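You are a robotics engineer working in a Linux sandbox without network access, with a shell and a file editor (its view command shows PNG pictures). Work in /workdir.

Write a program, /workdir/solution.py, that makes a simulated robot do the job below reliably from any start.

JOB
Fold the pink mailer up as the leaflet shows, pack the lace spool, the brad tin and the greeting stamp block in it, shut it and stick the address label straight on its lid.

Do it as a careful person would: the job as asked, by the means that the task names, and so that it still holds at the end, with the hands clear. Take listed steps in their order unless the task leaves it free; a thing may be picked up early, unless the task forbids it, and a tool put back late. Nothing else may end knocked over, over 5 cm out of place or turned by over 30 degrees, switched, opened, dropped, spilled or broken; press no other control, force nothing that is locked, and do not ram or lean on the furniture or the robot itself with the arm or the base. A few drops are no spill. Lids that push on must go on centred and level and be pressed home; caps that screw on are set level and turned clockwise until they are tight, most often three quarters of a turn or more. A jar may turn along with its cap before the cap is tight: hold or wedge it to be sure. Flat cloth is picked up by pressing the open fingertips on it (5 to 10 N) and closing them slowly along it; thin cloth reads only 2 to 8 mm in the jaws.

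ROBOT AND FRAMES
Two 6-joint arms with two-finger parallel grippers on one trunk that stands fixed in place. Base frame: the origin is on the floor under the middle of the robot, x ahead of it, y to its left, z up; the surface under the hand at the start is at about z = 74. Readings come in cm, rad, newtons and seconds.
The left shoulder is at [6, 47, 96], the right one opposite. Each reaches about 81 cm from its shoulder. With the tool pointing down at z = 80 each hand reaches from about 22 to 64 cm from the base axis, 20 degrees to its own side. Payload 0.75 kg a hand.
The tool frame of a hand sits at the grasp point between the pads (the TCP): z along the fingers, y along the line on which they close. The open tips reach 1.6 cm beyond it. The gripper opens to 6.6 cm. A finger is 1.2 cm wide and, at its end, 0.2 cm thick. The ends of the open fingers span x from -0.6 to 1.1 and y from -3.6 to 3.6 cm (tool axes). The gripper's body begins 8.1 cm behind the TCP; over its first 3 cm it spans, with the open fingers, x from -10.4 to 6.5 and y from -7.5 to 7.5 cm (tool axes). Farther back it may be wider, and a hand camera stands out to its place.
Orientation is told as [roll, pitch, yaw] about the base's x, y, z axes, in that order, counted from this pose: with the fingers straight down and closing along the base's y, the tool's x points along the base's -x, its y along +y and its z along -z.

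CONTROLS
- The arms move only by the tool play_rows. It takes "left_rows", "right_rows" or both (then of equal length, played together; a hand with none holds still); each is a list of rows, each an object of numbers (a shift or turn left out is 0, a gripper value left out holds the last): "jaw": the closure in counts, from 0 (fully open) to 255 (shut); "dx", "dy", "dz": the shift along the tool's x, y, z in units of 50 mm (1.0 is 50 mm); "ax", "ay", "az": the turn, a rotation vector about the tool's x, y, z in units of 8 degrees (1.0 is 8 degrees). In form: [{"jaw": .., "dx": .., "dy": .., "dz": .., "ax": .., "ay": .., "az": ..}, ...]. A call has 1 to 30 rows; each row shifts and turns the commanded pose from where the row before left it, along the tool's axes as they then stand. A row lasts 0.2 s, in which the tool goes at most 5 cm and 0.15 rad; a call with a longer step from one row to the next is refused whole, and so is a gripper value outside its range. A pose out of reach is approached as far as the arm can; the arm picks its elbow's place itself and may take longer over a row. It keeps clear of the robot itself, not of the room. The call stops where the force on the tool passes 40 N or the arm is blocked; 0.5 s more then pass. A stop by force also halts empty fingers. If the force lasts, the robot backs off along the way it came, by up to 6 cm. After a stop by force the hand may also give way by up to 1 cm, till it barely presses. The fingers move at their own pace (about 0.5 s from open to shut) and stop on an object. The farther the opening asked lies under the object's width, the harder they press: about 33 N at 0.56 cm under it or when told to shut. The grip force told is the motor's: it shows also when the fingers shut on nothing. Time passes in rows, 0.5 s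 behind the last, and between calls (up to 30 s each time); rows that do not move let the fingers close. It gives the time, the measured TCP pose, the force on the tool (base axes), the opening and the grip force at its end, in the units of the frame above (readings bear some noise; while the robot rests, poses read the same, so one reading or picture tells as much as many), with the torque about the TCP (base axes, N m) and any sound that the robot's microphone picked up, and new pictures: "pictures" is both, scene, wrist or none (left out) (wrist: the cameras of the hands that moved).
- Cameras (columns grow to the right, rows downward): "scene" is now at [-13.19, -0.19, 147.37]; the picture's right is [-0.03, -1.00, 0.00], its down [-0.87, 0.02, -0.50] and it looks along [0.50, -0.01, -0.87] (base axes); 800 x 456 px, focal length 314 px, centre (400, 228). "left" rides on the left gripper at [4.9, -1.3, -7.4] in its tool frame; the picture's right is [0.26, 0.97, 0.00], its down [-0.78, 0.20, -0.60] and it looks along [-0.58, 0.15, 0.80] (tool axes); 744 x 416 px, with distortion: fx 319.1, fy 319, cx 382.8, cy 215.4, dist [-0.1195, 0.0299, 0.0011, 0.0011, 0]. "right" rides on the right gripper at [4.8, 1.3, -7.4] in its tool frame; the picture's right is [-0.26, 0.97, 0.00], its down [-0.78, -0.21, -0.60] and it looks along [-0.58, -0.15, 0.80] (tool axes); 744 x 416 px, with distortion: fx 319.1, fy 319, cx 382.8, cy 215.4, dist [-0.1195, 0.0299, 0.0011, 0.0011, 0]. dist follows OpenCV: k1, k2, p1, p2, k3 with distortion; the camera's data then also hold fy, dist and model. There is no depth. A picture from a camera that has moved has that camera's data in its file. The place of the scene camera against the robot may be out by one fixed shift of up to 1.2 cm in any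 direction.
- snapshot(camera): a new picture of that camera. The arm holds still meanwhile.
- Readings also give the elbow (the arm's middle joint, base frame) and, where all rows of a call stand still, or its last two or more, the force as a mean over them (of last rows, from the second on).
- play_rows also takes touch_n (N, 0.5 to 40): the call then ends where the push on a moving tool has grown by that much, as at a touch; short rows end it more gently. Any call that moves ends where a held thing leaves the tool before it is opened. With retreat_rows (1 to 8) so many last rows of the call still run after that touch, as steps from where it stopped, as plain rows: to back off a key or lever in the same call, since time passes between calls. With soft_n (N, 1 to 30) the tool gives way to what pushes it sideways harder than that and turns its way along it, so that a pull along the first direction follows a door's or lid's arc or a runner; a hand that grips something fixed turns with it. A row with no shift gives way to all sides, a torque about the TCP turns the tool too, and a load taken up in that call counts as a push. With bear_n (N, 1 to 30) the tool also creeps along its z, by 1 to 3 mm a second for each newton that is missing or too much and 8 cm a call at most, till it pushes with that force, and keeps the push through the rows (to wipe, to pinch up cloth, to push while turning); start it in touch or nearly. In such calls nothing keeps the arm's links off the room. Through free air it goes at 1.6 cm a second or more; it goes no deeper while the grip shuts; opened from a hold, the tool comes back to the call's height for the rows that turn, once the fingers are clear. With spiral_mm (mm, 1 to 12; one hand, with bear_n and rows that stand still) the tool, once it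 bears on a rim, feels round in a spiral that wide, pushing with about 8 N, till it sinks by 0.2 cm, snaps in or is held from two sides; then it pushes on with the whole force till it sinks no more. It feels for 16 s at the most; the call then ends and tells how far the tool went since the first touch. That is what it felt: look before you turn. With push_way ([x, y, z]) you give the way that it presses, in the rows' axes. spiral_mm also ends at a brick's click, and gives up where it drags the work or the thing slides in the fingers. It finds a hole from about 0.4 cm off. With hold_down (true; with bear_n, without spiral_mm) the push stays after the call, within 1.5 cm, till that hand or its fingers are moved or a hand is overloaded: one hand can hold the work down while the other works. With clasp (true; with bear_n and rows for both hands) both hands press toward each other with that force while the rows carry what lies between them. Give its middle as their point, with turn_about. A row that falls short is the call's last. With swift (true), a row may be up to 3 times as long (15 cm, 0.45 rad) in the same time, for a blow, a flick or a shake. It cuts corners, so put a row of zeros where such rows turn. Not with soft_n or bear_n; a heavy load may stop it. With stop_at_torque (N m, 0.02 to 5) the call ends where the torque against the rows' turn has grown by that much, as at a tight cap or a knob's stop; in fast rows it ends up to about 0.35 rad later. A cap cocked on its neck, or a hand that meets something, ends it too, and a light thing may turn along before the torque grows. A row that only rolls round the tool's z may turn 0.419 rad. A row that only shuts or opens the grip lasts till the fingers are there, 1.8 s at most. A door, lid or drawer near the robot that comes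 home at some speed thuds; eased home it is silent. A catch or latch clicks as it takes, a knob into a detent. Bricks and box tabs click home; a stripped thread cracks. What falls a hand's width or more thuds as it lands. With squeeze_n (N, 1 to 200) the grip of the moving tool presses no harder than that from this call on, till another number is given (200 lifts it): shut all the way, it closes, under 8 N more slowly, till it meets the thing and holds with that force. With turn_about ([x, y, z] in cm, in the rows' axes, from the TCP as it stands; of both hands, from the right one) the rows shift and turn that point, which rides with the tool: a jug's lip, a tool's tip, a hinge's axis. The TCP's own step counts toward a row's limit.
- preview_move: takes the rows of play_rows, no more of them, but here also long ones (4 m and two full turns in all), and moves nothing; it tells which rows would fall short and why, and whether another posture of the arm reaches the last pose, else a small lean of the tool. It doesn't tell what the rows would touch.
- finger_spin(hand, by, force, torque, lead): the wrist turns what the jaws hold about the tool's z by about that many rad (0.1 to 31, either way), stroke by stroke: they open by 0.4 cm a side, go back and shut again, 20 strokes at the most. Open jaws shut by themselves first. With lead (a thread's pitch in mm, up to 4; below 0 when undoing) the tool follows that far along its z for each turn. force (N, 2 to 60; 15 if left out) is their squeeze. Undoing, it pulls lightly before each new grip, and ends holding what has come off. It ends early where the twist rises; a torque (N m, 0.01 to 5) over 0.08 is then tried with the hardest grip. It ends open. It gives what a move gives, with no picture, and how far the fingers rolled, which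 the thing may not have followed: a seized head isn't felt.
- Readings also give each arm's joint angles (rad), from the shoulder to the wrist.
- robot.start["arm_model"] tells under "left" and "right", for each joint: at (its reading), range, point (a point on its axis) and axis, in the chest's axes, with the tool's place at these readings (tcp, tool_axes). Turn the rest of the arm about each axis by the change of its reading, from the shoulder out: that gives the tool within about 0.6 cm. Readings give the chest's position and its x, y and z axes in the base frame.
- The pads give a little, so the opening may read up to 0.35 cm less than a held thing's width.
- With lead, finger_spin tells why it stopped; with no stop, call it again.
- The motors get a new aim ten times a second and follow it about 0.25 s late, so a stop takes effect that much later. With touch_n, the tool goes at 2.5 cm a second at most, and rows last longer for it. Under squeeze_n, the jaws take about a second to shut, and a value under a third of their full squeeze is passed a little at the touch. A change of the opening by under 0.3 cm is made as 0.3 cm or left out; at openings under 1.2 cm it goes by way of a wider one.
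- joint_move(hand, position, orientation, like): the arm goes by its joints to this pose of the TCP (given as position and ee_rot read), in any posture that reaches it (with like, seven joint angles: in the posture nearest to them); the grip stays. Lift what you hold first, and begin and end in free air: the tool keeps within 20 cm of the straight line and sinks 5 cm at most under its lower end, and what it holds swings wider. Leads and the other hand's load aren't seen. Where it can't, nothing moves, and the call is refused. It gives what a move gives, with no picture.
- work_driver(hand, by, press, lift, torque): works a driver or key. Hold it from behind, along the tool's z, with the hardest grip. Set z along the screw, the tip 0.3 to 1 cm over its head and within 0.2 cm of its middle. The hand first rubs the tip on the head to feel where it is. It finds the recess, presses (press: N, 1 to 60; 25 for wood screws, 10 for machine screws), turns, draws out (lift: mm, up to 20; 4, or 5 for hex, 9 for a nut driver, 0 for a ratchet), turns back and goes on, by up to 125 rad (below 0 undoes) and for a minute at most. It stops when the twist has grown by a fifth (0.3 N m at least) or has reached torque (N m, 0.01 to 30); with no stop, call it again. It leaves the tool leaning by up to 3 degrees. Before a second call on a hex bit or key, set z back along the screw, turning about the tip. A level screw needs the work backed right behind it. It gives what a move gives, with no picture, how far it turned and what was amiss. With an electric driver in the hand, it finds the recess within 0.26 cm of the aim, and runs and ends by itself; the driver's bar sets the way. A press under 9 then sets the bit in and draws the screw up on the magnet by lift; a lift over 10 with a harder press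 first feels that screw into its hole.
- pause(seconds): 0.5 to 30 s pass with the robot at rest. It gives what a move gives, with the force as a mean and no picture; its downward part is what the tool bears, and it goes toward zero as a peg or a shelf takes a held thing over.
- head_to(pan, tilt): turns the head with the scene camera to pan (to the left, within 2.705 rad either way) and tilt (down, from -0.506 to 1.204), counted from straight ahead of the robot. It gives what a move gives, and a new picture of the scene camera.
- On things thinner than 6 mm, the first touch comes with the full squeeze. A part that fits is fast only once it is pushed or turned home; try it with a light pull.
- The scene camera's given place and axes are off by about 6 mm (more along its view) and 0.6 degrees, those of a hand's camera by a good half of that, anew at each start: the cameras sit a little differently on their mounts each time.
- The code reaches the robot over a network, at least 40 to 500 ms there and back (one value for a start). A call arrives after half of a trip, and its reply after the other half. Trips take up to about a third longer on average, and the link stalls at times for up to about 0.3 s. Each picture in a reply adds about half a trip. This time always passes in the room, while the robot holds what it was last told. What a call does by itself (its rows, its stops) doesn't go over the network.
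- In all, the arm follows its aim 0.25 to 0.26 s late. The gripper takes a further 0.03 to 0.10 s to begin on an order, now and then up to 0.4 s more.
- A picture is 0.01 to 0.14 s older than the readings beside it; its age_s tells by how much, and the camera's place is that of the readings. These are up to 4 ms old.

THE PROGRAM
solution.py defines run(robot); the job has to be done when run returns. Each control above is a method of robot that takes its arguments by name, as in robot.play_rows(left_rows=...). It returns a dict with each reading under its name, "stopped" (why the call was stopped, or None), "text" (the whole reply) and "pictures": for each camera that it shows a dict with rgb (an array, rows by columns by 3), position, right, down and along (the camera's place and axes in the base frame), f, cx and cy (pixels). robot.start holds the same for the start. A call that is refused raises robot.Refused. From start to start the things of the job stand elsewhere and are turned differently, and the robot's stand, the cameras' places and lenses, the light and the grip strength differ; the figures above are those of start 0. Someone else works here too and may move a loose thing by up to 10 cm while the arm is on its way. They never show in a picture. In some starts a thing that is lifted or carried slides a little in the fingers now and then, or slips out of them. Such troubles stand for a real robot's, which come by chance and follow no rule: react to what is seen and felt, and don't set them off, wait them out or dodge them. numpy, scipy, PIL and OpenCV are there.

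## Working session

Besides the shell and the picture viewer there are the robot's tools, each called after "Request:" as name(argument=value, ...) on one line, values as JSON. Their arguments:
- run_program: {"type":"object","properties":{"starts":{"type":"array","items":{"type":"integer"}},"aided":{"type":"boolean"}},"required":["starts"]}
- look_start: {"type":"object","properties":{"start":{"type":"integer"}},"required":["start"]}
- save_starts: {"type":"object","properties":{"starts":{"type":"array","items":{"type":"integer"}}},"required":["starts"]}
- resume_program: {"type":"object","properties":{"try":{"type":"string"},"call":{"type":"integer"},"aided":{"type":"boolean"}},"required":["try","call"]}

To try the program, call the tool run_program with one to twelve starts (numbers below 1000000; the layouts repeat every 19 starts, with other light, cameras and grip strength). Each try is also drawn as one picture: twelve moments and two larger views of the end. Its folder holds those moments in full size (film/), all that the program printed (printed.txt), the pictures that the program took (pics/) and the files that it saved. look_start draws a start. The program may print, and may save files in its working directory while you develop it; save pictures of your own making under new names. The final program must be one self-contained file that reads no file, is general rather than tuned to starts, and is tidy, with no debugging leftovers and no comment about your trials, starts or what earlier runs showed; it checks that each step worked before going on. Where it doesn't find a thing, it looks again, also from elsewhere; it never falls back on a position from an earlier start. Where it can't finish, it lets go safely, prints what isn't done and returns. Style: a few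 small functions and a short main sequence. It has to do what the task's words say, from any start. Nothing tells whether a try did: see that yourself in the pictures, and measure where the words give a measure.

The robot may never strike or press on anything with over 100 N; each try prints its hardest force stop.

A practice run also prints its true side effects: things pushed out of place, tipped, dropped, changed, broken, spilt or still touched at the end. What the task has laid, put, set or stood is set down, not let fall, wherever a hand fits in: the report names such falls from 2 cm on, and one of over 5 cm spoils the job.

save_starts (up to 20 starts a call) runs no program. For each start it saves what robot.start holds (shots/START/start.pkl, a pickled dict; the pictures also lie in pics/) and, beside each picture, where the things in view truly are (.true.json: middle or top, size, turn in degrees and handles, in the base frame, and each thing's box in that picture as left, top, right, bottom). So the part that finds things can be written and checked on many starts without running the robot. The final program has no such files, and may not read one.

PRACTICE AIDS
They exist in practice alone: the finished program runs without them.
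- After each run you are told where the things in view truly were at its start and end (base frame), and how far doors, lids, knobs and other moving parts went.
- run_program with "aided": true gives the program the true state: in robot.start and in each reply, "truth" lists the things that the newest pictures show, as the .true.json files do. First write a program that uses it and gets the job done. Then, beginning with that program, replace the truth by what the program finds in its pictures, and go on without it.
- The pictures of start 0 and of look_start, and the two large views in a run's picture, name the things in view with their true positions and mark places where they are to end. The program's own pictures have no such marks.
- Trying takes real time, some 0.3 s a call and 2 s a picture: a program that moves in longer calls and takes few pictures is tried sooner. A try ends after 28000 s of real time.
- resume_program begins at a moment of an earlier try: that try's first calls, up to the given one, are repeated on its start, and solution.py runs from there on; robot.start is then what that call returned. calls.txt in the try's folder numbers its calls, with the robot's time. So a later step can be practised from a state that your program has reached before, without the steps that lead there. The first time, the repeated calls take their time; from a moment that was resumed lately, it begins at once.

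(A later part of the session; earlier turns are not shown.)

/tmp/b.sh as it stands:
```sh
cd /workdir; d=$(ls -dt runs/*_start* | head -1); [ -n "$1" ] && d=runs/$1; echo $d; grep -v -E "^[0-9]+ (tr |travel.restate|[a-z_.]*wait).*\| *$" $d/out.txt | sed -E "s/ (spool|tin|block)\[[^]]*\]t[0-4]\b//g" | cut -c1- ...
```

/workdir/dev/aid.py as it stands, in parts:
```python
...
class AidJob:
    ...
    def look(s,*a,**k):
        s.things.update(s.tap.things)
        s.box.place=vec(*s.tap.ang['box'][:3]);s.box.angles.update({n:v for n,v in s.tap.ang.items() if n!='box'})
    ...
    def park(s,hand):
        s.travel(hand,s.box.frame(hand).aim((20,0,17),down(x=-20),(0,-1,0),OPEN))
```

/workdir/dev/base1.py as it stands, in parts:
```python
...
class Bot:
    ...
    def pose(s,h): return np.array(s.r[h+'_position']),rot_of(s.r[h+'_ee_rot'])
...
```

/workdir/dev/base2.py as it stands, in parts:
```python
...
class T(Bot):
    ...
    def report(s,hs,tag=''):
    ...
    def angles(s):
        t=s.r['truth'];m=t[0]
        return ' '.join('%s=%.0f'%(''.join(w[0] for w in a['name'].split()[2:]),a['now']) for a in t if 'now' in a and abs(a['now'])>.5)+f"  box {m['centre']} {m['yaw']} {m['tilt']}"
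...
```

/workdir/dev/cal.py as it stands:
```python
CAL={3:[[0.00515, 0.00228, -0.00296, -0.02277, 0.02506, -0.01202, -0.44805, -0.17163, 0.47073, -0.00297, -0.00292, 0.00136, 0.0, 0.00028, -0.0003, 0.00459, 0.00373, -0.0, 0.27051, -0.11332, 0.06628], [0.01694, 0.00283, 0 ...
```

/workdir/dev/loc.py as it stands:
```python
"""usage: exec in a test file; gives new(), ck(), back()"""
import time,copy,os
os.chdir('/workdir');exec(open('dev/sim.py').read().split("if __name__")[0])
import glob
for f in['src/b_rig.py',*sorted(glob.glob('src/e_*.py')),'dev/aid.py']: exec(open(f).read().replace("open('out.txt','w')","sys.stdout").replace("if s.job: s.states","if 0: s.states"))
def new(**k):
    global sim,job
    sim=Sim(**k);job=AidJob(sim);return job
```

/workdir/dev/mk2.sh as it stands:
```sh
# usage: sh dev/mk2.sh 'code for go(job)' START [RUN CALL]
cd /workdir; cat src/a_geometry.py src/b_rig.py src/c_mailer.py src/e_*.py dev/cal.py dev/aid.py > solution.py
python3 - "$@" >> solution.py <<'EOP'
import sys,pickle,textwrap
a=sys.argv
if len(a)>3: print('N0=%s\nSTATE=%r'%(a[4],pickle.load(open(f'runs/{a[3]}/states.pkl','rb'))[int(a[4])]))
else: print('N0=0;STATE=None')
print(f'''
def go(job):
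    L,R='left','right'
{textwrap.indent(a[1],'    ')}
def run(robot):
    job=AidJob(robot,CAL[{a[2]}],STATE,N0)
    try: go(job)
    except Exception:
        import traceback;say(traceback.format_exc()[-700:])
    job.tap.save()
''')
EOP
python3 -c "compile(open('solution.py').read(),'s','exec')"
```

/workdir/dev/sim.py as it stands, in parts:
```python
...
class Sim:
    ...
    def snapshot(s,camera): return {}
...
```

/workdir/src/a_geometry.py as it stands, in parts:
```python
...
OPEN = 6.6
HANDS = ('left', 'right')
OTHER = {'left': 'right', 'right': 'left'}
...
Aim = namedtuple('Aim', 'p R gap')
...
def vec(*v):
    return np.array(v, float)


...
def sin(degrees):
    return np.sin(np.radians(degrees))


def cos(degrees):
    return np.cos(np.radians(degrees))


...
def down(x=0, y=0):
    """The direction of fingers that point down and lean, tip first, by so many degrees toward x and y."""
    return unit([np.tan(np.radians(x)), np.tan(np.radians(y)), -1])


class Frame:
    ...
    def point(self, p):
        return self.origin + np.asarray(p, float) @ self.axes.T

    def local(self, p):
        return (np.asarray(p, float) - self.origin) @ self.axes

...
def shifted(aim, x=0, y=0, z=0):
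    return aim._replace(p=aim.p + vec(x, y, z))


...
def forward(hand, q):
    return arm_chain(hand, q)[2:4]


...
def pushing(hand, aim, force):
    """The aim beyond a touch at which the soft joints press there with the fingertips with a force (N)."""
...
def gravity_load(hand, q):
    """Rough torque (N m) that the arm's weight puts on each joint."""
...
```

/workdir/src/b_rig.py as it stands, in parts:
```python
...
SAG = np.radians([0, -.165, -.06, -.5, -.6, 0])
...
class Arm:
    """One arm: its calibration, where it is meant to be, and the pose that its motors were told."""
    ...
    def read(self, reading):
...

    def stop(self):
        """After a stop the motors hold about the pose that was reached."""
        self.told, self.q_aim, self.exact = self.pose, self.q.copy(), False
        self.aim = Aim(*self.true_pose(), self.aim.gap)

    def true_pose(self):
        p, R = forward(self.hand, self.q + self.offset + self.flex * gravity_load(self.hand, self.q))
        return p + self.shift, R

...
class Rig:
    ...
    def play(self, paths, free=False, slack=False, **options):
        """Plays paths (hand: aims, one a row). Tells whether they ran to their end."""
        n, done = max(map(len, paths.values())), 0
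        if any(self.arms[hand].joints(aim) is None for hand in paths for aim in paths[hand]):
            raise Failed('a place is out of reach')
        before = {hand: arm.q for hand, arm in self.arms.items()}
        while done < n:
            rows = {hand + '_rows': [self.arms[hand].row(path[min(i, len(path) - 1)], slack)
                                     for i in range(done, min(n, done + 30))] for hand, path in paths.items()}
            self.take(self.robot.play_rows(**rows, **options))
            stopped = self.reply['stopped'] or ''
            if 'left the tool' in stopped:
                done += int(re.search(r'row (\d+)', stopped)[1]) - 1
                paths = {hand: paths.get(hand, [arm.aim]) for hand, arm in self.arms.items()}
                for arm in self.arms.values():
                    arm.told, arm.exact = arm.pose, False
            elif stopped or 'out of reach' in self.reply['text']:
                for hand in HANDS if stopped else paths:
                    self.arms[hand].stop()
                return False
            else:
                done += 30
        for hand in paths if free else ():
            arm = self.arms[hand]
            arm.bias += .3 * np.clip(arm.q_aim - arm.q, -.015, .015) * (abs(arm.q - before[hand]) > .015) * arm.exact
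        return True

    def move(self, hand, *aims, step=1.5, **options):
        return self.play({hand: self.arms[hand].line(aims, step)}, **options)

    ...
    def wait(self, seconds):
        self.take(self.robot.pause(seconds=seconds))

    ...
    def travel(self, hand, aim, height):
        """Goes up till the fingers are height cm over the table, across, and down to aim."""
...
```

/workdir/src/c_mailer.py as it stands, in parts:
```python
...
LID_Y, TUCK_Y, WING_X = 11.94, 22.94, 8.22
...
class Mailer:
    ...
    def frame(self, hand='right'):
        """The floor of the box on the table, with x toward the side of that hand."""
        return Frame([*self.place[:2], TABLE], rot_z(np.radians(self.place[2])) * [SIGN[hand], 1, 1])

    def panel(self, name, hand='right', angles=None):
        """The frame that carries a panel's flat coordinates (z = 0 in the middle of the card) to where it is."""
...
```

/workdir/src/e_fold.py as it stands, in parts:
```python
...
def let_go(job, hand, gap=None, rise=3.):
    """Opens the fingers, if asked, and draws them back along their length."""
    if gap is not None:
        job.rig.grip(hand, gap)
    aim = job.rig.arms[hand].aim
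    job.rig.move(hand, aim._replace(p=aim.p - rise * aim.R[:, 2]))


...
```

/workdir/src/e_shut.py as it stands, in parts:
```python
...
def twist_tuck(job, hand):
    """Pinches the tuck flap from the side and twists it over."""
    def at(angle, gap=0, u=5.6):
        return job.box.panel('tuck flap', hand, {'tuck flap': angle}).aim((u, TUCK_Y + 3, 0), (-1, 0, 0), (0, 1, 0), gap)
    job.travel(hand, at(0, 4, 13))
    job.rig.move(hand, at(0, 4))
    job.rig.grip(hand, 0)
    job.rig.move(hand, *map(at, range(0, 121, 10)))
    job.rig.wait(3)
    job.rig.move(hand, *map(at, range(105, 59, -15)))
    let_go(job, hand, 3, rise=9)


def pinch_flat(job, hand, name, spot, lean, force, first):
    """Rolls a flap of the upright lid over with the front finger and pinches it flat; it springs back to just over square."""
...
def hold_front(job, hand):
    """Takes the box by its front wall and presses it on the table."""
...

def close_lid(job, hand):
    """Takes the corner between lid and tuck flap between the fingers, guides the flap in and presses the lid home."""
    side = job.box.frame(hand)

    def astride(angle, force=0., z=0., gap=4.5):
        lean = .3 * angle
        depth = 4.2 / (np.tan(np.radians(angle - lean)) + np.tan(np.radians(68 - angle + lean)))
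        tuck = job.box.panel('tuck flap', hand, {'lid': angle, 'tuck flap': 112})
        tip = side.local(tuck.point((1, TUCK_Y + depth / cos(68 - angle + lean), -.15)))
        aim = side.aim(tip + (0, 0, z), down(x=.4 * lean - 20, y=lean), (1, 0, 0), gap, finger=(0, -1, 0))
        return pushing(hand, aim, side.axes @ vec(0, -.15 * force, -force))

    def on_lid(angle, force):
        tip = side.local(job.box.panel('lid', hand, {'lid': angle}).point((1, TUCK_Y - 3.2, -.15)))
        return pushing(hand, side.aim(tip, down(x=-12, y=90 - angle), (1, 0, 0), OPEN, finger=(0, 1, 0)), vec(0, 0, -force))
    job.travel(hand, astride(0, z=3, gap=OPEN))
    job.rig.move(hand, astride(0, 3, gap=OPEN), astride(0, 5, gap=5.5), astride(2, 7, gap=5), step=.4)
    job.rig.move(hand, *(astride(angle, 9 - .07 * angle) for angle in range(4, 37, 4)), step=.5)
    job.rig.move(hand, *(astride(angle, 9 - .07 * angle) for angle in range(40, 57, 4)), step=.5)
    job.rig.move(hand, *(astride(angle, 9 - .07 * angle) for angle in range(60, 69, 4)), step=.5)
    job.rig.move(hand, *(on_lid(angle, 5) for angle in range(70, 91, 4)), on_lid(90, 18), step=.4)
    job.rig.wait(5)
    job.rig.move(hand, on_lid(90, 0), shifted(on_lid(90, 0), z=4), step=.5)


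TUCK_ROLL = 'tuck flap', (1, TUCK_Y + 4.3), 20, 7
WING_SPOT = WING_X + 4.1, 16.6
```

```bash
cd /workdir; python3 - <<'E'
s=open('src/e_shut.py').read()
s=s.replace("range(0, 121, 10)","range(0, 111, 10)").replace("range(105, 59, -15)","range(100, 54, -15)")
s=s.replace("""    job.travel(hand, astride(0, z=3, gap=OPEN))
    job.rig.move(hand, astride(0, 3, gap=OPEN), astride(0, 5, gap=5.5), astride(2, 7, gap=5), step=.4)
""","""    def on_tuck(angle, force):
        tuck = job.box.panel('tuck flap', hand, {'tuck flap': angle})
        aim = side.aim(side.local(tuck.point((1, TUCK_Y + 4.3, -.3))), down(x=-20), (1, 0, 0), OPEN, finger=(0, -1, 0))
        return pushing(hand, aim, force * tuck.axes[:, 2])
    first = job.box.angles['tuck flap']
    job.travel(hand, shifted(on_tuck(first, 0), z=1.5))
    job.rig.move(hand, *(on_tuck(angle, (angle - first) / 8) for angle in np.linspace(first, 110, 6)), step=.6)
    job.rig.move(hand, astride(0, 8, gap=5.5), astride(2, 9, gap=5), step=.4)
""").replace("9 - .07 * angle","10")
open('src/e_shut.py','w').write(s)
E
cat > /tmp/x.txt <<'E'
job.height=15
job.park(L);job.look()
hold_front(job,L);job.look()
job.height=22
twist_tuck(job,R);job.park(R);job.look()
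for h in (R,L):
    if h==L: hold_front(job,R);job.look()
    pinch_flat(job,h,h+' lid wing',WING_SPOT,58,5,job.box.angles[h+' lid wing']);let_go(job,h,rise=6);job.look()
    let_go(job,OTHER[h],3,6);job.park(L);job.park(R);job.look()
job.tap.snapshot(camera='scene')
close_lid(job,R)
job.rig.wait(10)
E
sh dev/mk2.sh "$(cat /tmp/x.txt)" 0 062_start0 224
```

```text
(no output)
```

Request:
resume_program(try="062_start0", call=224, aided=true)

```text
start 0: the program ran to its end; ended at 810 s after 50 calls; force stops 0; side effects: none; picture: runs/068_start0/film.png
truly, at the start (base frame, cm): pink mailer middle [31.5, -7.0, 74.1], turned -54.0 degrees; lace spool middle [28.0, 34.5, 75.3], turned 88.0 degrees; pink mailer inside top [31.9, -6.8, 74.3], turned -54.0 degrees; brad tin middle [27.6, 25.1, 75.3], turned -92.0 degrees; greeting stamp block middle [32.8, 29.6, 75.3], turned -92.0 degrees; address label middle [39.6, 29.4, 82.0], turned -92.0 degrees; pink mailer back wall middle [38.6, -1.8, 74.1], turned to -0.0 degrees (shut 90.0, open 0.0); pink mailer left back ear middle [31.7, 7.4, 74.1], turned to 0.0 degrees (shut 90.0, open 0.0); pink mailer lid middle [45.6, 3.3, 74.1], turned to -0.0 degrees (shut 90.0, open 0.0); pink mailer left outer wall middle [24.1, 3.0, 74.1], turned to -0.0 degrees (shut 90.0, open 0.0); pink mailer right back ear middle [45.3, -11.1, 74.1], turned to 0.0 degrees (shut 90.0, open 0.0); pink mailer front wall middle [24.5, -12.2, 74.1], turned to 0.0 degrees (shut 90.0, open 0.0); pink mailer left lid wing middle [39.4, 11.8, 74.1], turned to 0.0 degrees (shut 90.0, open 0.0); pink mailer right outer wall middle [39.0, -17.1, 74.1], turned to -0.0 degrees (shut 90.0, open 0.0); pink mailer left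 wall top middle [22.1, 5.8, 74.1], turned to 0.0 degrees (shut 90.0, open 0.0); pink mailer right lid wing middle [51.9, -5.1, 74.1], turned to 0.0 degrees (shut 90.0, open 0.0)
truly, at the end (base frame, cm): pink mailer middle [38.0, -0.7, 74.1], turned -86.0 degrees; lace spool middle [39.2, 3.1, 75.1], turned -164.0 degrees; pink mailer inside top [38.4, -0.6, 74.3], turned -86.0 degrees; brad tin middle [39.4, -4.4, 75.1], turned 170.0 degrees; greeting stamp block middle [36.0, -0.7, 75.1], turned -88.0 degrees; address label middle [39.7, 29.4, 82.0], turned -92.0 degrees; pink mailer tuck flap middle [31.9, -1.1, 85.9], turned to 53.2 degrees (shut 90.0, open 0.0); pink mailer lid middle [39.0, -0.6, 83.6], turned to 53.5 degrees (shut 90.0, open 0.0); pink mailer front wall middle [32.4, -1.1, 77.3], turned to 90.9 degrees (shut 90.0, open 0.0); pink mailer right wall top middle [38.7, -9.7, 80.5], turned to 80.7 degrees (shut 90.0, open 0.0); pink mailer left wall top middle [37.3, 8.3, 80.4], turned to 91.9 degrees (shut 90.0, open 0.0); pink mailer right inner wall middle [38.7, -9.3, 77.5], turned to 98.6 degrees (shut 90.0, open 0.0); pink mailer left inner wall middle [37.3, 7.9, 77.3], turned to 87.5 degrees (shut 90.0, open 0.0); pink mailer back wall middle [43.6, -0.2, 77.3], turned to 91.2 degrees (shut 90.0, open 0.0); pink mailer left outer wall middle [37.3, 8.6, 77.3], turned to 89.6 degrees (shut 90.0, open 0.0); pink mailer right back ear middle [41.8, -9.4, 77.1], turned to 89.5 degrees (shut 90.0, open 0.0)
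truly, parts that move: pink mailer back wall turns from 90 (shut) to 0 (open) degrees: -0 at the start, -0 to 91.2 on the way, 91.2 at the end; pink mailer left back ear turns from 90 (shut) to 0 (open) degrees: 0 at the start, 0 to 89.5 on the way, 89.5 at the end; pink mailer lid turns from 90 (shut) to 0 (open) degrees: -0 at the start, -1 to 86.8 on the way, 53.5 at the end; pink mailer left outer wall turns from 90 (shut) to 0 (open) degrees: -0 at the start, -0 to 89.6 on the way, 89.6 at the end; pink mailer right back ear turns from 90 (shut) to 0 (open) degrees: 0 at the start, 0 to 89.5 on the way, 89.5 at the end; pink mailer front wall turns from 90 (shut) to 0 (open) degrees: 0 at the start, 0 to 91.2 on the way, 90.9 at the end; pink mailer left lid wing turns from 90 (shut) to 0 (open) degrees: 0 at the start, 0 to 172 on the way, 103 at the end; pink mailer right outer wall turns from 90 (shut) to 0 (open) degrees: -0 at the start, -0 to 89.6 on the way, 89.6 at the end
```

```bash
sh /tmp/b.sh
```

```text
runs/068_start0
225 tr l [20.1 -0.1 17.2] e[0.1 -0.1 0.2] F[-2 4 -1] w6.6 | bw=90 lbe=90 low=90 rbe=90 fw=90 row=90 lwt=92 liw=87 rwt=81 riw=99 lfe=90 rfe=90 box[37.8 -0.5 -87 0] 
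227 hold_front.grip l [4 -5.6 4.3] e[0.1 0 -0.2] F[2 -1 4] w0.2 |  
228 go.hold_front l [4.1 -5.6 4.3] e[-0.6 0.5 1.3] F[1 0 15] w0.2 |  
230 go.twist_tuck r [5.5 5.6 20.6] e[-0.1 -0.1 0.2] F[2 -3 2] w4.0 |  
231 twist_tuck.grip r [5.5 5.7 20.5] e[-0.1 0 0.1] F[3 -3 2] w0.2 |  
232 go.twist_tuck r [5.4 2.5 16.5] e[-0.2 -0.4 0.1] F[3 -5 2] w0.2 | l=2 rlw=-11 tf=106 
234 go.twist_tuck r [5.5 3 19.3] e[-0.1 -0.2 0.1] F[-2 1 0] w0.2 | rlw=-1 tf=54 
235 let_go.grip r [5.6 3.3 19.6] e[0 0.1 0.4] F[0 0 -4] w3.0 |  
236 twist_tuck.let_go r [14.7 3.2 19.5] e[0.1 0 0.3] F[-1 4 -4] w3.0 |  
239 go.pinch_flat r [4.9 4.3 11.3] e[0.5 0.5 0.1] F[4 -4 2] w2.6 | l=0 rlw=148 
240 go.pinch_flat r [4.4 5.1 11.3] e[0.4 0.3 0.1] F[4 -4 0] w1.2 | rlw=167 
241 go.pinch_flat r [4.4 5.6 11.2] e[0.2 0.1 0.1] F[4 -5 2] w0.8/16 | rlw=172 box[37.8 -0.3 -86 0] 
243 go.pinch_flat r [9.9 4.9 11.4] e[0 0 0.3] F[-2 4 -3] w6.6 | rlw=103 
244 go.let_go r [15 4.9 14.6] e[0 0 0.3] F[-2 6 -2] w6.6 |  
245 let_go.grip l [4 -5.6 4.2] e[-0.6 0.5 1.3] F[-1 0 2] w3.0 |  
246 go.let_go l [8.3 -5.8 7.8] e[-0.1 0.2 0.1] F[-4 2 -3] w3.0 |  
250 hold_front.grip r [4 -5.8 4.3] e[0.1 -0.1 -0.2] F[1 0 4] w0.2 |  
251 go.hold_front r [4 -5.8 4.3] e[-0.6 0.4 1.2] F[-2 0 13] w0.2 |  
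253 go.pinch_flat l [5.1 4.3 11.3] e[0.2 0.5 -0.1] F[4 -2 0] w3.0 | llw=143 
254 go.pinch_flat l [4.2 5.4 11.2] e[0.1 0.4 0] F[4 -3 1] w1.0 | llw=171 
255 go.pinch_flat l [4.1 5.7 11.2] e[-0.1 -0.1 0.1] F[6 -6 3] w0.8/33 |  
257 go.pinch_flat l [9.8 5 11.4] e[-0.1 0 0.1] F[-2 3 -4] w6.6 | llw=103 
258 go.let_go l [14.9 5.1 14.6] e[-0.1 0.1 0.2] F[-3 4 -2] w6.6 |  
259 let_go.grip r [4.1 -5.7 4.3] e[-0.5 0.5 1.2] F[1 -2 1] w3.0 |  
260 go.let_go r [8.2 -5.9 8.1] e[-0.1 0.1 0.4] F[-4 2 -2] w3.0 |  
265 go.close_lid r [1.4 5.3 15.7] e[-0.4 -0.3 0.5] F[-2 1 4] w6.6 | l=4 tf=115 box[38.4 -0.8 -85 0] 
266 go.close_lid r [1 3.2 15] e[-0.1 0.1 0.7] F[-5 6 2] w5.0 | l=9 
267 go.close_lid r [1.2 0.5 13.7] e[-0.1 2.3 2.9] F[1 -2 2] w4.6 | l=25 tf=109 stopped in row 11 (right hand): the held thing left the tool; the commanded pose
268 go.close_lid l [19.9 -0.1 16.8] e[-0.2 -0.1 -0.2] F[0 0 -2] w6.6 r [1 -0.8 12.8] e[-0.3 0.9 1.9] F[-3 4 4] w4.5 | l=34 box[38.2 -0.7 -86 0] 
269 go.close_lid r [0.7 -2.7 9.7] e[-0.7 0.3 1.3] F[0 -2 5] w4.4 | l=60 tf=97 
270 go.close_lid r [0.7 -3.1 8.1] e[-0.7 0.3 1.2] F[-1 0 4] w4.4 | l=73 tf=88 
271 go.close_lid r [0.8 -5 7] e[-1.3 1 2.7] F[-3 2 16] w6.6 | l=86 tf=48 
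272 close_lid.wait | tf=42 
273 go.close_lid r [0.7 -4.8 11.9] e[-0.2 0.6 1.2] F[-1 1 -4] w6.6 | l=54 tf=53 
```

```bash
cd /workdir
cat > /tmp/t.py <<'E'
exec(open('/workdir/dev/loc.py').read())
for d in sorted(glob.glob('runs/0[4-6]*/log.pkl')):
    try: L=pickle.load(open(d,'rb'))
    except Exception as e: continue
    for i,e in enumerate(L):
        if e['r']['stopped']:
            for h in HANDS:
                a=Arm(h,e['r']);p=forward(h,a.q+SAG*gravity_load(h,a.q))[0]-a.pose[0]
                prev=Arm(h,L[i-1]['r']).pose[0] if i else a.pose[0]
                print(d[5:8],e['n'],h,h in e['hands'],'sag',p,'moved',a.pose[0]-prev if h not in e['hands'] else '',e['r']['stopped'][:60])
E
python3 /tmp/t.py | tail -24; grep -n "^26[1-4]" runs/068_start0/calls.txt
```

```text
044 86 left False sag [ 0.14 -0.13  0.85] moved [ 0.05 -0.02  0.04] stopped in row 24 (right hand): the force on the tool passed
044 86 right True sag [0.25 0.3  1.  ] moved  stopped in row 24 (right hand): the force on the tool passed
046 109 left True sag [ 0.23 -0.37  1.38] moved  stopped in row 4 (left hand): the force on the tool passed i
046 109 right False sag [0.25 0.32 0.95] moved [-0.02  0.02  0.02] stopped in row 4 (left hand): the force on the tool passed i
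048 108 left True sag [ 0.29 -0.45  1.35] moved  stopped in row 4 (left hand): the held thing left the tool; 
048 108 right False sag [0.25 0.33 0.96] moved [0.01 0.   0.02] stopped in row 4 (left hand): the held thing left the tool; 
051 105 left True sag [ 0.21 -0.3   1.23] moved  stopped in row 10 (left hand): the force on the tool passed 
051 105 right False sag [0.28 0.3  0.96] moved [ 1.65 -2.31 -0.06] stopped in row 10 (left hand): the force on the tool passed 
052 106 left True sag [ 0.21 -0.3   1.23] moved  stopped in row 10 (left hand): the force on the tool passed 
052 106 right False sag [0.29 0.31 0.96] moved [ 1.47 -2.14 -0.1 ] stopped in row 10 (left hand): the force on the tool passed 
058 153 left False sag [ 0.28 -0.42  1.24] moved [-2.31 -2.85  1.06] stopped in row 10 (right hand): the arm was blocked; the com
058 153 right True sag [0.2  0.26 0.74] moved  stopped in row 10 (right hand): the arm was blocked; the com
059 165 left False sag [ 0.28 -0.43  1.32] moved [-0.01  0.01  0.01] stopped in row 1 (right hand): the force on the tool passed 
059 165 right True sag [0.34 0.39 0.98] moved  stopped in row 1 (right hand): the force on the tool passed 
063 247 left False sag [ 0.24 -0.33  1.07] moved [0.29 0.18 0.02] stopped in row 3 (right hand): the held thing left the tool;
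063 247 right True sag [0.22 0.19 1.35] moved  stopped in row 3 (right hand): the held thing left the tool;
068 267 left False sag [ 0.15 -0.12  0.75] moved [-0.04  0.03 -0.03] stopped in row 11 (right hand): the held thing left the tool
068 267 right True sag [0.17 0.23 1.42] moved  stopped in row 11 (right hand): the held thing left the tool
261:261 758.0 s play_rows
262:262 763.4 s play_rows
263:263 763.6 s snapshot
264:264 767.9 s play_rows
```

```bash
cd /workdir; python3 - <<'E'
s=open('src/b_rig.py').read()
s=s.replace('''    def stop(self):
        """After a stop the motors hold about the pose that was reached."""
        self.told, self.q_aim, self.exact = self.pose, self.q.copy(), False
        self.aim = Aim(*self.true_pose(), self.aim.gap)
''','''    def stop(self, keep_aim=False):
        """After a stop the motors hold about the pose that was reached."""
        self.told, self.exact = forward(self.hand, self.q + .65 * SAG * gravity_load(self.hand, self.q)), False
        if not keep_aim:
            self.q_aim, self.aim = self.q.copy(), Aim(*self.true_pose(), self.aim.gap)
''').replace("arm.told, arm.exact = arm.pose, False","arm.stop(keep_aim=True)")
open('src/b_rig.py','w').write(s)
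s=open('src/e_shut.py').read()
s=s.replace("astride(angle, 10)","astride(angle, 11, gap=4.5 - angle / 150)")
open('src/e_shut.py','w').write(s)
E
cat > /tmp/x.txt <<'E'
job.height=22
close_lid(job,R)
job.rig.wait(10)
E
sh dev/mk2.sh "$(cat /tmp/x.txt)" 0 068_start0 263
```

```text
(no output)
```

Request:
resume_program(try="068_start0", call=263, aided=true)

```text
start 0: the program ran to its end; ended at 813 s after 13 calls; force stops 0; side effects: swap box lid is still touched; picture: runs/069_start0/film.png
truly, at the start (base frame, cm): pink mailer middle [31.5, -7.0, 74.1], turned -54.0 degrees; lace spool middle [28.0, 34.5, 75.3], turned 88.0 degrees; pink mailer inside top [31.9, -6.8, 74.3], turned -54.0 degrees; brad tin middle [27.6, 25.1, 75.3], turned -92.0 degrees; greeting stamp block middle [32.8, 29.6, 75.3], turned -92.0 degrees; address label middle [39.6, 29.4, 82.0], turned -92.0 degrees; pink mailer back wall middle [38.6, -1.8, 74.1], turned to -0.0 degrees (shut 90.0, open 0.0); pink mailer left back ear middle [31.7, 7.4, 74.1], turned to 0.0 degrees (shut 90.0, open 0.0); pink mailer lid middle [45.6, 3.3, 74.1], turned to -0.0 degrees (shut 90.0, open 0.0); pink mailer left outer wall middle [24.1, 3.0, 74.1], turned to -0.0 degrees (shut 90.0, open 0.0); pink mailer right back ear middle [45.3, -11.1, 74.1], turned to 0.0 degrees (shut 90.0, open 0.0); pink mailer front wall middle [24.5, -12.2, 74.1], turned to 0.0 degrees (shut 90.0, open 0.0); pink mailer left lid wing middle [39.4, 11.8, 74.1], turned to 0.0 degrees (shut 90.0, open 0.0); pink mailer right outer wall middle [39.0, -17.1, 74.1], turned to -0.0 degrees (shut 90.0, open 0.0); pink mailer left wall top middle [22.1, 5.8, 74.1], turned to 0.0 degrees (shut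 90.0, open 0.0); pink mailer right lid wing middle [51.9, -5.1, 74.1], turned to 0.0 degrees (shut 90.0, open 0.0)
truly, at the end (base frame, cm): pink mailer middle [38.0, -0.6, 74.1], turned -86.0 degrees; lace spool middle [39.2, 3.2, 75.1], turned -165.0 degrees; pink mailer inside top [38.4, -0.5, 74.3], turned -86.0 degrees; brad tin middle [39.3, -4.2, 75.1], turned 169.0 degrees; greeting stamp block middle [36.0, -0.6, 75.1], turned -88.0 degrees; address label middle [39.7, 29.4, 82.0], turned -92.0 degrees; pink mailer tuck flap middle [31.6, -1.0, 85.2], turned to 53.0 degrees (shut 90.0, open 0.0); pink mailer lid middle [38.8, -0.5, 83.4], turned to 56.9 degrees (shut 90.0, open 0.0); pink mailer front wall middle [32.4, -0.9, 77.3], turned to 90.7 degrees (shut 90.0, open 0.0); pink mailer right wall top middle [38.6, -9.6, 80.5], turned to 80.7 degrees (shut 90.0, open 0.0); pink mailer left wall top middle [37.4, 8.4, 80.4], turned to 91.9 degrees (shut 90.0, open 0.0); pink mailer right inner wall middle [38.5, -9.2, 77.5], turned to 98.6 degrees (shut 90.0, open 0.0); pink mailer left inner wall middle [37.4, 8.1, 77.3], turned to 87.5 degrees (shut 90.0, open 0.0); pink mailer back wall middle [43.5, -0.2, 77.3], turned to 91.1 degrees (shut 90.0, open 0.0); pink mailer left outer wall middle [37.3, 8.8, 77.3], turned to 89.6 degrees (shut 90.0, open 0.0); pink mailer right back ear middle [41.7, -9.4, 77.1], turned to 89.5 degrees (shut 90.0, open 0.0)
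truly, parts that move: pink mailer back wall turns from 90 (shut) to 0 (open) degrees: -0 at the start, -0 to 91.2 on the way, 91.1 at the end; pink mailer left back ear turns from 90 (shut) to 0 (open) degrees: 0 at the start, 0 to 89.5 on the way, 89.5 at the end; pink mailer lid turns from 90 (shut) to 0 (open) degrees: -0 at the start, -1 to 87.1 on the way, 56.9 at the end; pink mailer left outer wall turns from 90 (shut) to 0 (open) degrees: -0 at the start, -0 to 89.6 on the way, 89.6 at the end; pink mailer right back ear turns from 90 (shut) to 0 (open) degrees: 0 at the start, 0 to 89.5 on the way, 89.5 at the end; pink mailer front wall turns from 90 (shut) to 0 (open) degrees: 0 at the start, 0 to 91.2 on the way, 90.7 at the end; pink mailer left lid wing turns from 90 (shut) to 0 (open) degrees: 0 at the start, 0 to 172 on the way, 103 at the end; pink mailer right outer wall turns from 90 (shut) to 0 (open) degrees: -0 at the start, -0 to 89.6 on the way, 89.6 at the end
```

```bash
sh /tmp/b.sh
```

```text
runs/069_start0
264 tr r [0.9 5.7 21.9] e[-0.1 -0.2 0.2] F[-2 3 2] w6.6 | bw=89 lbe=90 low=90 rbe=90 fw=90 llw=103 row=90 lwt=92 rlw=103 liw=88 tf=54 rwt=81 riw=99 lfe=90 rfe=90 box[37.8 -0.4 -87 0] 
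265 go.close_lid r [1.4 5.2 15.7] e[-0.4 -0.3 0.4] F[0 0 4] w6.6 | l=5 tf=115 box[38.4 -0.8 -85 0] 
266 go.close_lid r [1 3.1 14.9] e[-0.1 0.1 0.7] F[-6 7 2] w5.0 | l=9 
267 go.close_lid r [1.2 0.3 13.7] e[-0.1 2.3 3] F[2 -1 1] w4.4 | bw=91 l=27 tf=108 stopped in row 10 (right hand): the held thing left the tool; the commanded pose
268 go.close_lid l [20 -0.1 16.6] e[-0.1 -0.1 -0.4] F[1 -1 0] w6.6 r [1 -1.4 11.6] e[-0.3 0.4 0.9] F[-3 3 3] w4.3 | l=46 tf=104 
269 go.close_lid r [1 -2 10.8] e[-0.4 1.3 2.6] F[0 0 2] w4.2 | l=54 tf=100 stopped in row 4 (right hand): the held thing left the tool; the commanded pose 
270 go.close_lid l [20 -0.1 16.6] e[-0.1 -0.1 -0.4] F[0 0 0] w6.6 r [1 -2.4 10.3] e[-0.4 1 2.1] F[2 -2 1] w4.0 | l=59 tf=97 stopped in row 3 (right hand): the held thing left the tool; the commanded p
271 go.close_lid l [20 -0.1 16.6] e[-0.1 -0.1 -0.4] F[0 1 0] w6.6 r [1 -3.2 8.5] e[-0.4 0.1 0.4] F[-1 0 4] w4.0 | l=72 tf=83 
272 go.close_lid r [1.1 -3.6 7] e[-0.4 0.1 0.4] F[-1 0 5] w4.0 | l=82 tf=70 
273 go.close_lid r [0.9 -4.9 7] e[-1.2 1.1 2.7] F[-2 1 27] w6.5 | l=87 tf=41 box[38 -0.6 -86 0] 
274 close_lid.wait | tf=36 
275 go.close_lid r [0.8 -4.9 11] e[-0.2 0.5 0.3] F[0 1 -3] w6.6 | l=60 tf=53 
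276 go.wait | l=57 
```

```bash
cd /workdir; python3 - <<'E'
s=open('src/e_shut.py').read()
a=s.index("def close_lid");b=s.index("TUCK_ROLL")
s=s[:a]+'''def close_lid(job, hand):
    """Takes the corner between lid and tuck flap between the fingers, guides the flap in and presses the lid home."""
    side = job.box.frame(hand)

    def astride(lid, tuck, force=0.):
        lean, reach = max(0, lid - 34), np.interp(lid, (0, 34, 66), (4.3, 5, 4))
        front, back = 180 - tuck - lid + lean, lid - lean
        gap = min(OPEN, reach * (sin(front) + max(0, cos(front)) * np.tan(np.radians(back))) + .3 + max(0, 108 - tuck) / 9)
        flap = job.box.panel('tuck flap', hand, {'lid': lid, 'tuck flap': tuck})
        aim = side.aim(side.local(flap.point((1, TUCK_Y + reach, -.15))), down(x=lid / 6 - 20, y=lean), (1, 0, 0), gap, (0, -1, 0))
        return pushing(hand, aim, side.axes @ vec(0, lid / 250 * force, -force))

    def on_lid(angle, force):
        tip = side.local(job.box.panel('lid', hand, {'lid': angle}).point((1, TUCK_Y - 3.5, -.15)))
        return pushing(hand, side.aim(tip, down(x=-10, y=90 - angle), (1, 0, 0), OPEN, (0, 1, 0)), vec(0, 0, -force))
    first = job.box.angles['tuck flap']
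    job.travel(hand, shifted(astride(0, first), z=1.5))
    job.rig.move(hand, *(astride(0, tuck, (tuck - first) / 8) for tuck in np.linspace(first, 114, 9)), step=.6)
    for a in (3, 27, 45, 57):
        job.rig.move(hand, *(astride(lid, 117, 10) for lid in range(a, {3: 27, 27: 45, 45: 57, 57: 67}[a], 3)), step=.5)
    job.rig.move(hand, *(on_lid(angle, 7) for angle in range(70, 91, 4)), on_lid(90, 18), step=.4)
    job.rig.wait(5)
    job.rig.move(hand, on_lid(90, 0), shifted(on_lid(90, 0), z=4), step=.5)


'''+s[b:]
open('src/e_shut.py','w').write(s)
E
sh dev/mk2.sh "$(cat /tmp/x.txt)" 0 068_start0 263
```

```text
(no output)
```

Request:
resume_program(try="068_start0", call=263, aided=true)

```text
start 0: the program ran to its end; ended at 814 s after 13 calls; force stops 0; side effects: none; picture: runs/070_start0/film.png
truly, at the start (base frame, cm): pink mailer middle [31.5, -7.0, 74.1], turned -54.0 degrees; lace spool middle [28.0, 34.5, 75.3], turned 88.0 degrees; pink mailer inside top [31.9, -6.8, 74.3], turned -54.0 degrees; brad tin middle [27.6, 25.1, 75.3], turned -92.0 degrees; greeting stamp block middle [32.8, 29.6, 75.3], turned -92.0 degrees; address label middle [39.6, 29.4, 82.0], turned -92.0 degrees; pink mailer back wall middle [38.6, -1.8, 74.1], turned to -0.0 degrees (shut 90.0, open 0.0); pink mailer left back ear middle [31.7, 7.4, 74.1], turned to 0.0 degrees (shut 90.0, open 0.0); pink mailer lid middle [45.6, 3.3, 74.1], turned to -0.0 degrees (shut 90.0, open 0.0); pink mailer left outer wall middle [24.1, 3.0, 74.1], turned to -0.0 degrees (shut 90.0, open 0.0); pink mailer right back ear middle [45.3, -11.1, 74.1], turned to 0.0 degrees (shut 90.0, open 0.0); pink mailer front wall middle [24.5, -12.2, 74.1], turned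 to 0.0 degrees (shut 90.0, open 0.0); pink mailer left lid wing middle [39.4, 11.8, 74.1], turned to 0.0 degrees (shut 90.0, open 0.0); pink mailer right outer wall middle [39.0, -17.1, 74.1], turned to -0.0 degrees (shut 90.0, open 0.0); pink mailer left wall top middle [22.1, 5.8, 74.1], turned to 0.0 degrees (shut 90.0, open 0.0); pink mailer right lid wing middle [51.9, -5.1, 74.1], turned to 0.0 degrees (shut 90.0, open 0.0)
truly, at the end (base frame, cm): pink mailer middle [36.3, -0.6, 74.1], turned -89.0 degrees; lace spool middle [37.6, 3.0, 75.1], turned -169.0 degrees; pink mailer inside top [36.7, -0.6, 74.3], turned -89.0 degrees; brad tin middle [37.0, -4.4, 75.1], turned 165.0 degrees; greeting stamp block middle [33.9, -0.5, 75.1], turned -92.0 degrees; address label middle [39.7, 29.4, 82.0], turned -92.0 degrees; pink mailer lid middle [36.3, -0.6, 80.2], turned to 91.2 degrees (shut 90.0, open 0.0); pink mailer front wall middle [30.6, -0.7, 77.3], turned to 89.2 degrees (shut 90.0, open 0.0); pink mailer tuck flap middle [30.9, -0.7, 77.2], turned to 88.4 degrees (shut 90.0, open 0.0); pink mailer right wall top middle [36.5, -9.6, 80.5], turned to 80.7 degrees (shut 90.0, open 0.0); pink mailer right lid wing middle [36.5, -8.2, 77.9], turned to 102.9 degrees (shut 90.0, open 0.0); pink mailer left wall top middle [36.1, 8.5, 80.4], turned to 91.8 degrees (shut 90.0, open 0.0); pink mailer right inner wall middle [36.4, -9.2, 77.5], turned to 98.5 degrees (shut 90.0, open 0.0); pink mailer left lid wing middle [36.2, 7.1, 78.0], turned to 102.9 degrees (shut 90.0, open 0.0); pink mailer back wall middle [41.9, -0.5, 77.3], turned to 91.2 degrees (shut 90.0, open 0.0); pink mailer right outer wall middle [36.5, -9.9, 77.3], turned to 89.6 degrees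 (shut 90.0, open 0.0)
truly, parts that move: pink mailer back wall turns from 90 (shut) to 0 (open) degrees: -0 at the start, -0 to 91.2 on the way, 91.2 at the end; pink mailer left back ear turns from 90 (shut) to 0 (open) degrees: 0 at the start, 0 to 89.5 on the way, 89.5 at the end; pink mailer lid turns from 90 (shut) to 0 (open) degrees: -0 at the start, -0.2 to 91.2 on the way, 91.2 at the end; pink mailer left outer wall turns from 90 (shut) to 0 (open) degrees: -0 at the start, -0 to 89.6 on the way, 89.6 at the end; pink mailer right back ear turns from 90 (shut) to 0 (open) degrees: 0 at the start, 0 to 89.5 on the way, 89.5 at the end; pink mailer front wall turns from 90 (shut) to 0 (open) degrees: 0 at the start, 0 to 89.9 on the way, 89.2 at the end; pink mailer left lid wing turns from 90 (shut) to 0 (open) degrees: 0 at the start, 0 to 103.2 on the way, 102.9 at the end; pink mailer right outer wall turns from 90 (shut) to 0 (open) degrees: -0 at the start, -0 to 89.6 on the way, 89.6 at the end
```

```bash
sh /tmp/b.sh
```

```text
runs/070_start0
264 tr r [0.9 5.6 21.9] e[-0.1 -0.2 0.3] F[-3 3 2] w6.6 | bw=89 lbe=90 low=90 rbe=90 fw=90 llw=103 row=90 lwt=92 rlw=103 liw=88 tf=54 rwt=81 riw=99 lfe=90 rfe=90 box[37.8 -0.4 -87 0] 
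265 go.close_lid r [0.9 3.4 15.5] e[-0.4 -0.4 0.9] F[2 -2 9] w4.3 | l=8 tf=115 box[37.8 -0.4 -87 2] 
266 go.close_lid r [1.4 0.8 12.6] e[-0.3 0.2 1.2] F[-3 3 6] w5.0 | bw=91 l=30 tf=112 box[38.9 -0.3 -85 0] 
267 go.close_lid r [1.6 -0.6 10] e[-0.2 0.1 0.7] F[-6 5 2] w5.5 | l=51 tf=110 
268 go.close_lid r [1.6 -0.8 9.8] e[-0.3 1 1.7] F[2 -1 1] w5.3 | l=53 stopped in row 2 (right hand): the held thing left the tool; the commanded pose 
269 go.close_lid l [20 -0.1 16.6] e[-0.1 -0.1 -0.4] F[-1 2 1] w6.6 r [1.5 -1 9.3] e[-0.5 0.6 1.2] F[0 0 3] w5.0 | l=58 stopped in row 5 (right hand): the held thing left the tool; the commanded pose 
270 go.close_lid l [20 -0.1 16.6] e[-0.1 -0.1 -0.4] F[0 1 0] w6.6 r [1.6 -1.4 8.8] e[-0.4 0.1 0.7] F[-6 3 0] w5.0 | l=63 tf=106 
271 go.close_lid r [1.5 -1.9 7.7] e[-0.6 0.2 0.8] F[-1 0 4] w4.6 | l=72 tf=102 box[39.2 -0.2 -85 0] stopped in row 8 (right hand): the held thing left the tool; the commanded pose 
272 go.close_lid l [20 -0.1 16.6] e[-0.1 -0.1 -0.4] F[0 0 0] w6.6 r [1.5 -1.9 7.7] e[-0.6 0.1 0.9] F[1 -2 11] w4.5 |  
273 go.close_lid r [1.3 -4.7 6.6] e[-0.8 1.1 2.2] F[3 -2 19] w6.6 | l=91 tf=88 box[36.3 -0.6 -89 0] 
275 go.close_lid r [0.9 -4.8 11] e[-0.1 0.3 0.3] F[0 1 -3] w6.6 |  
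```

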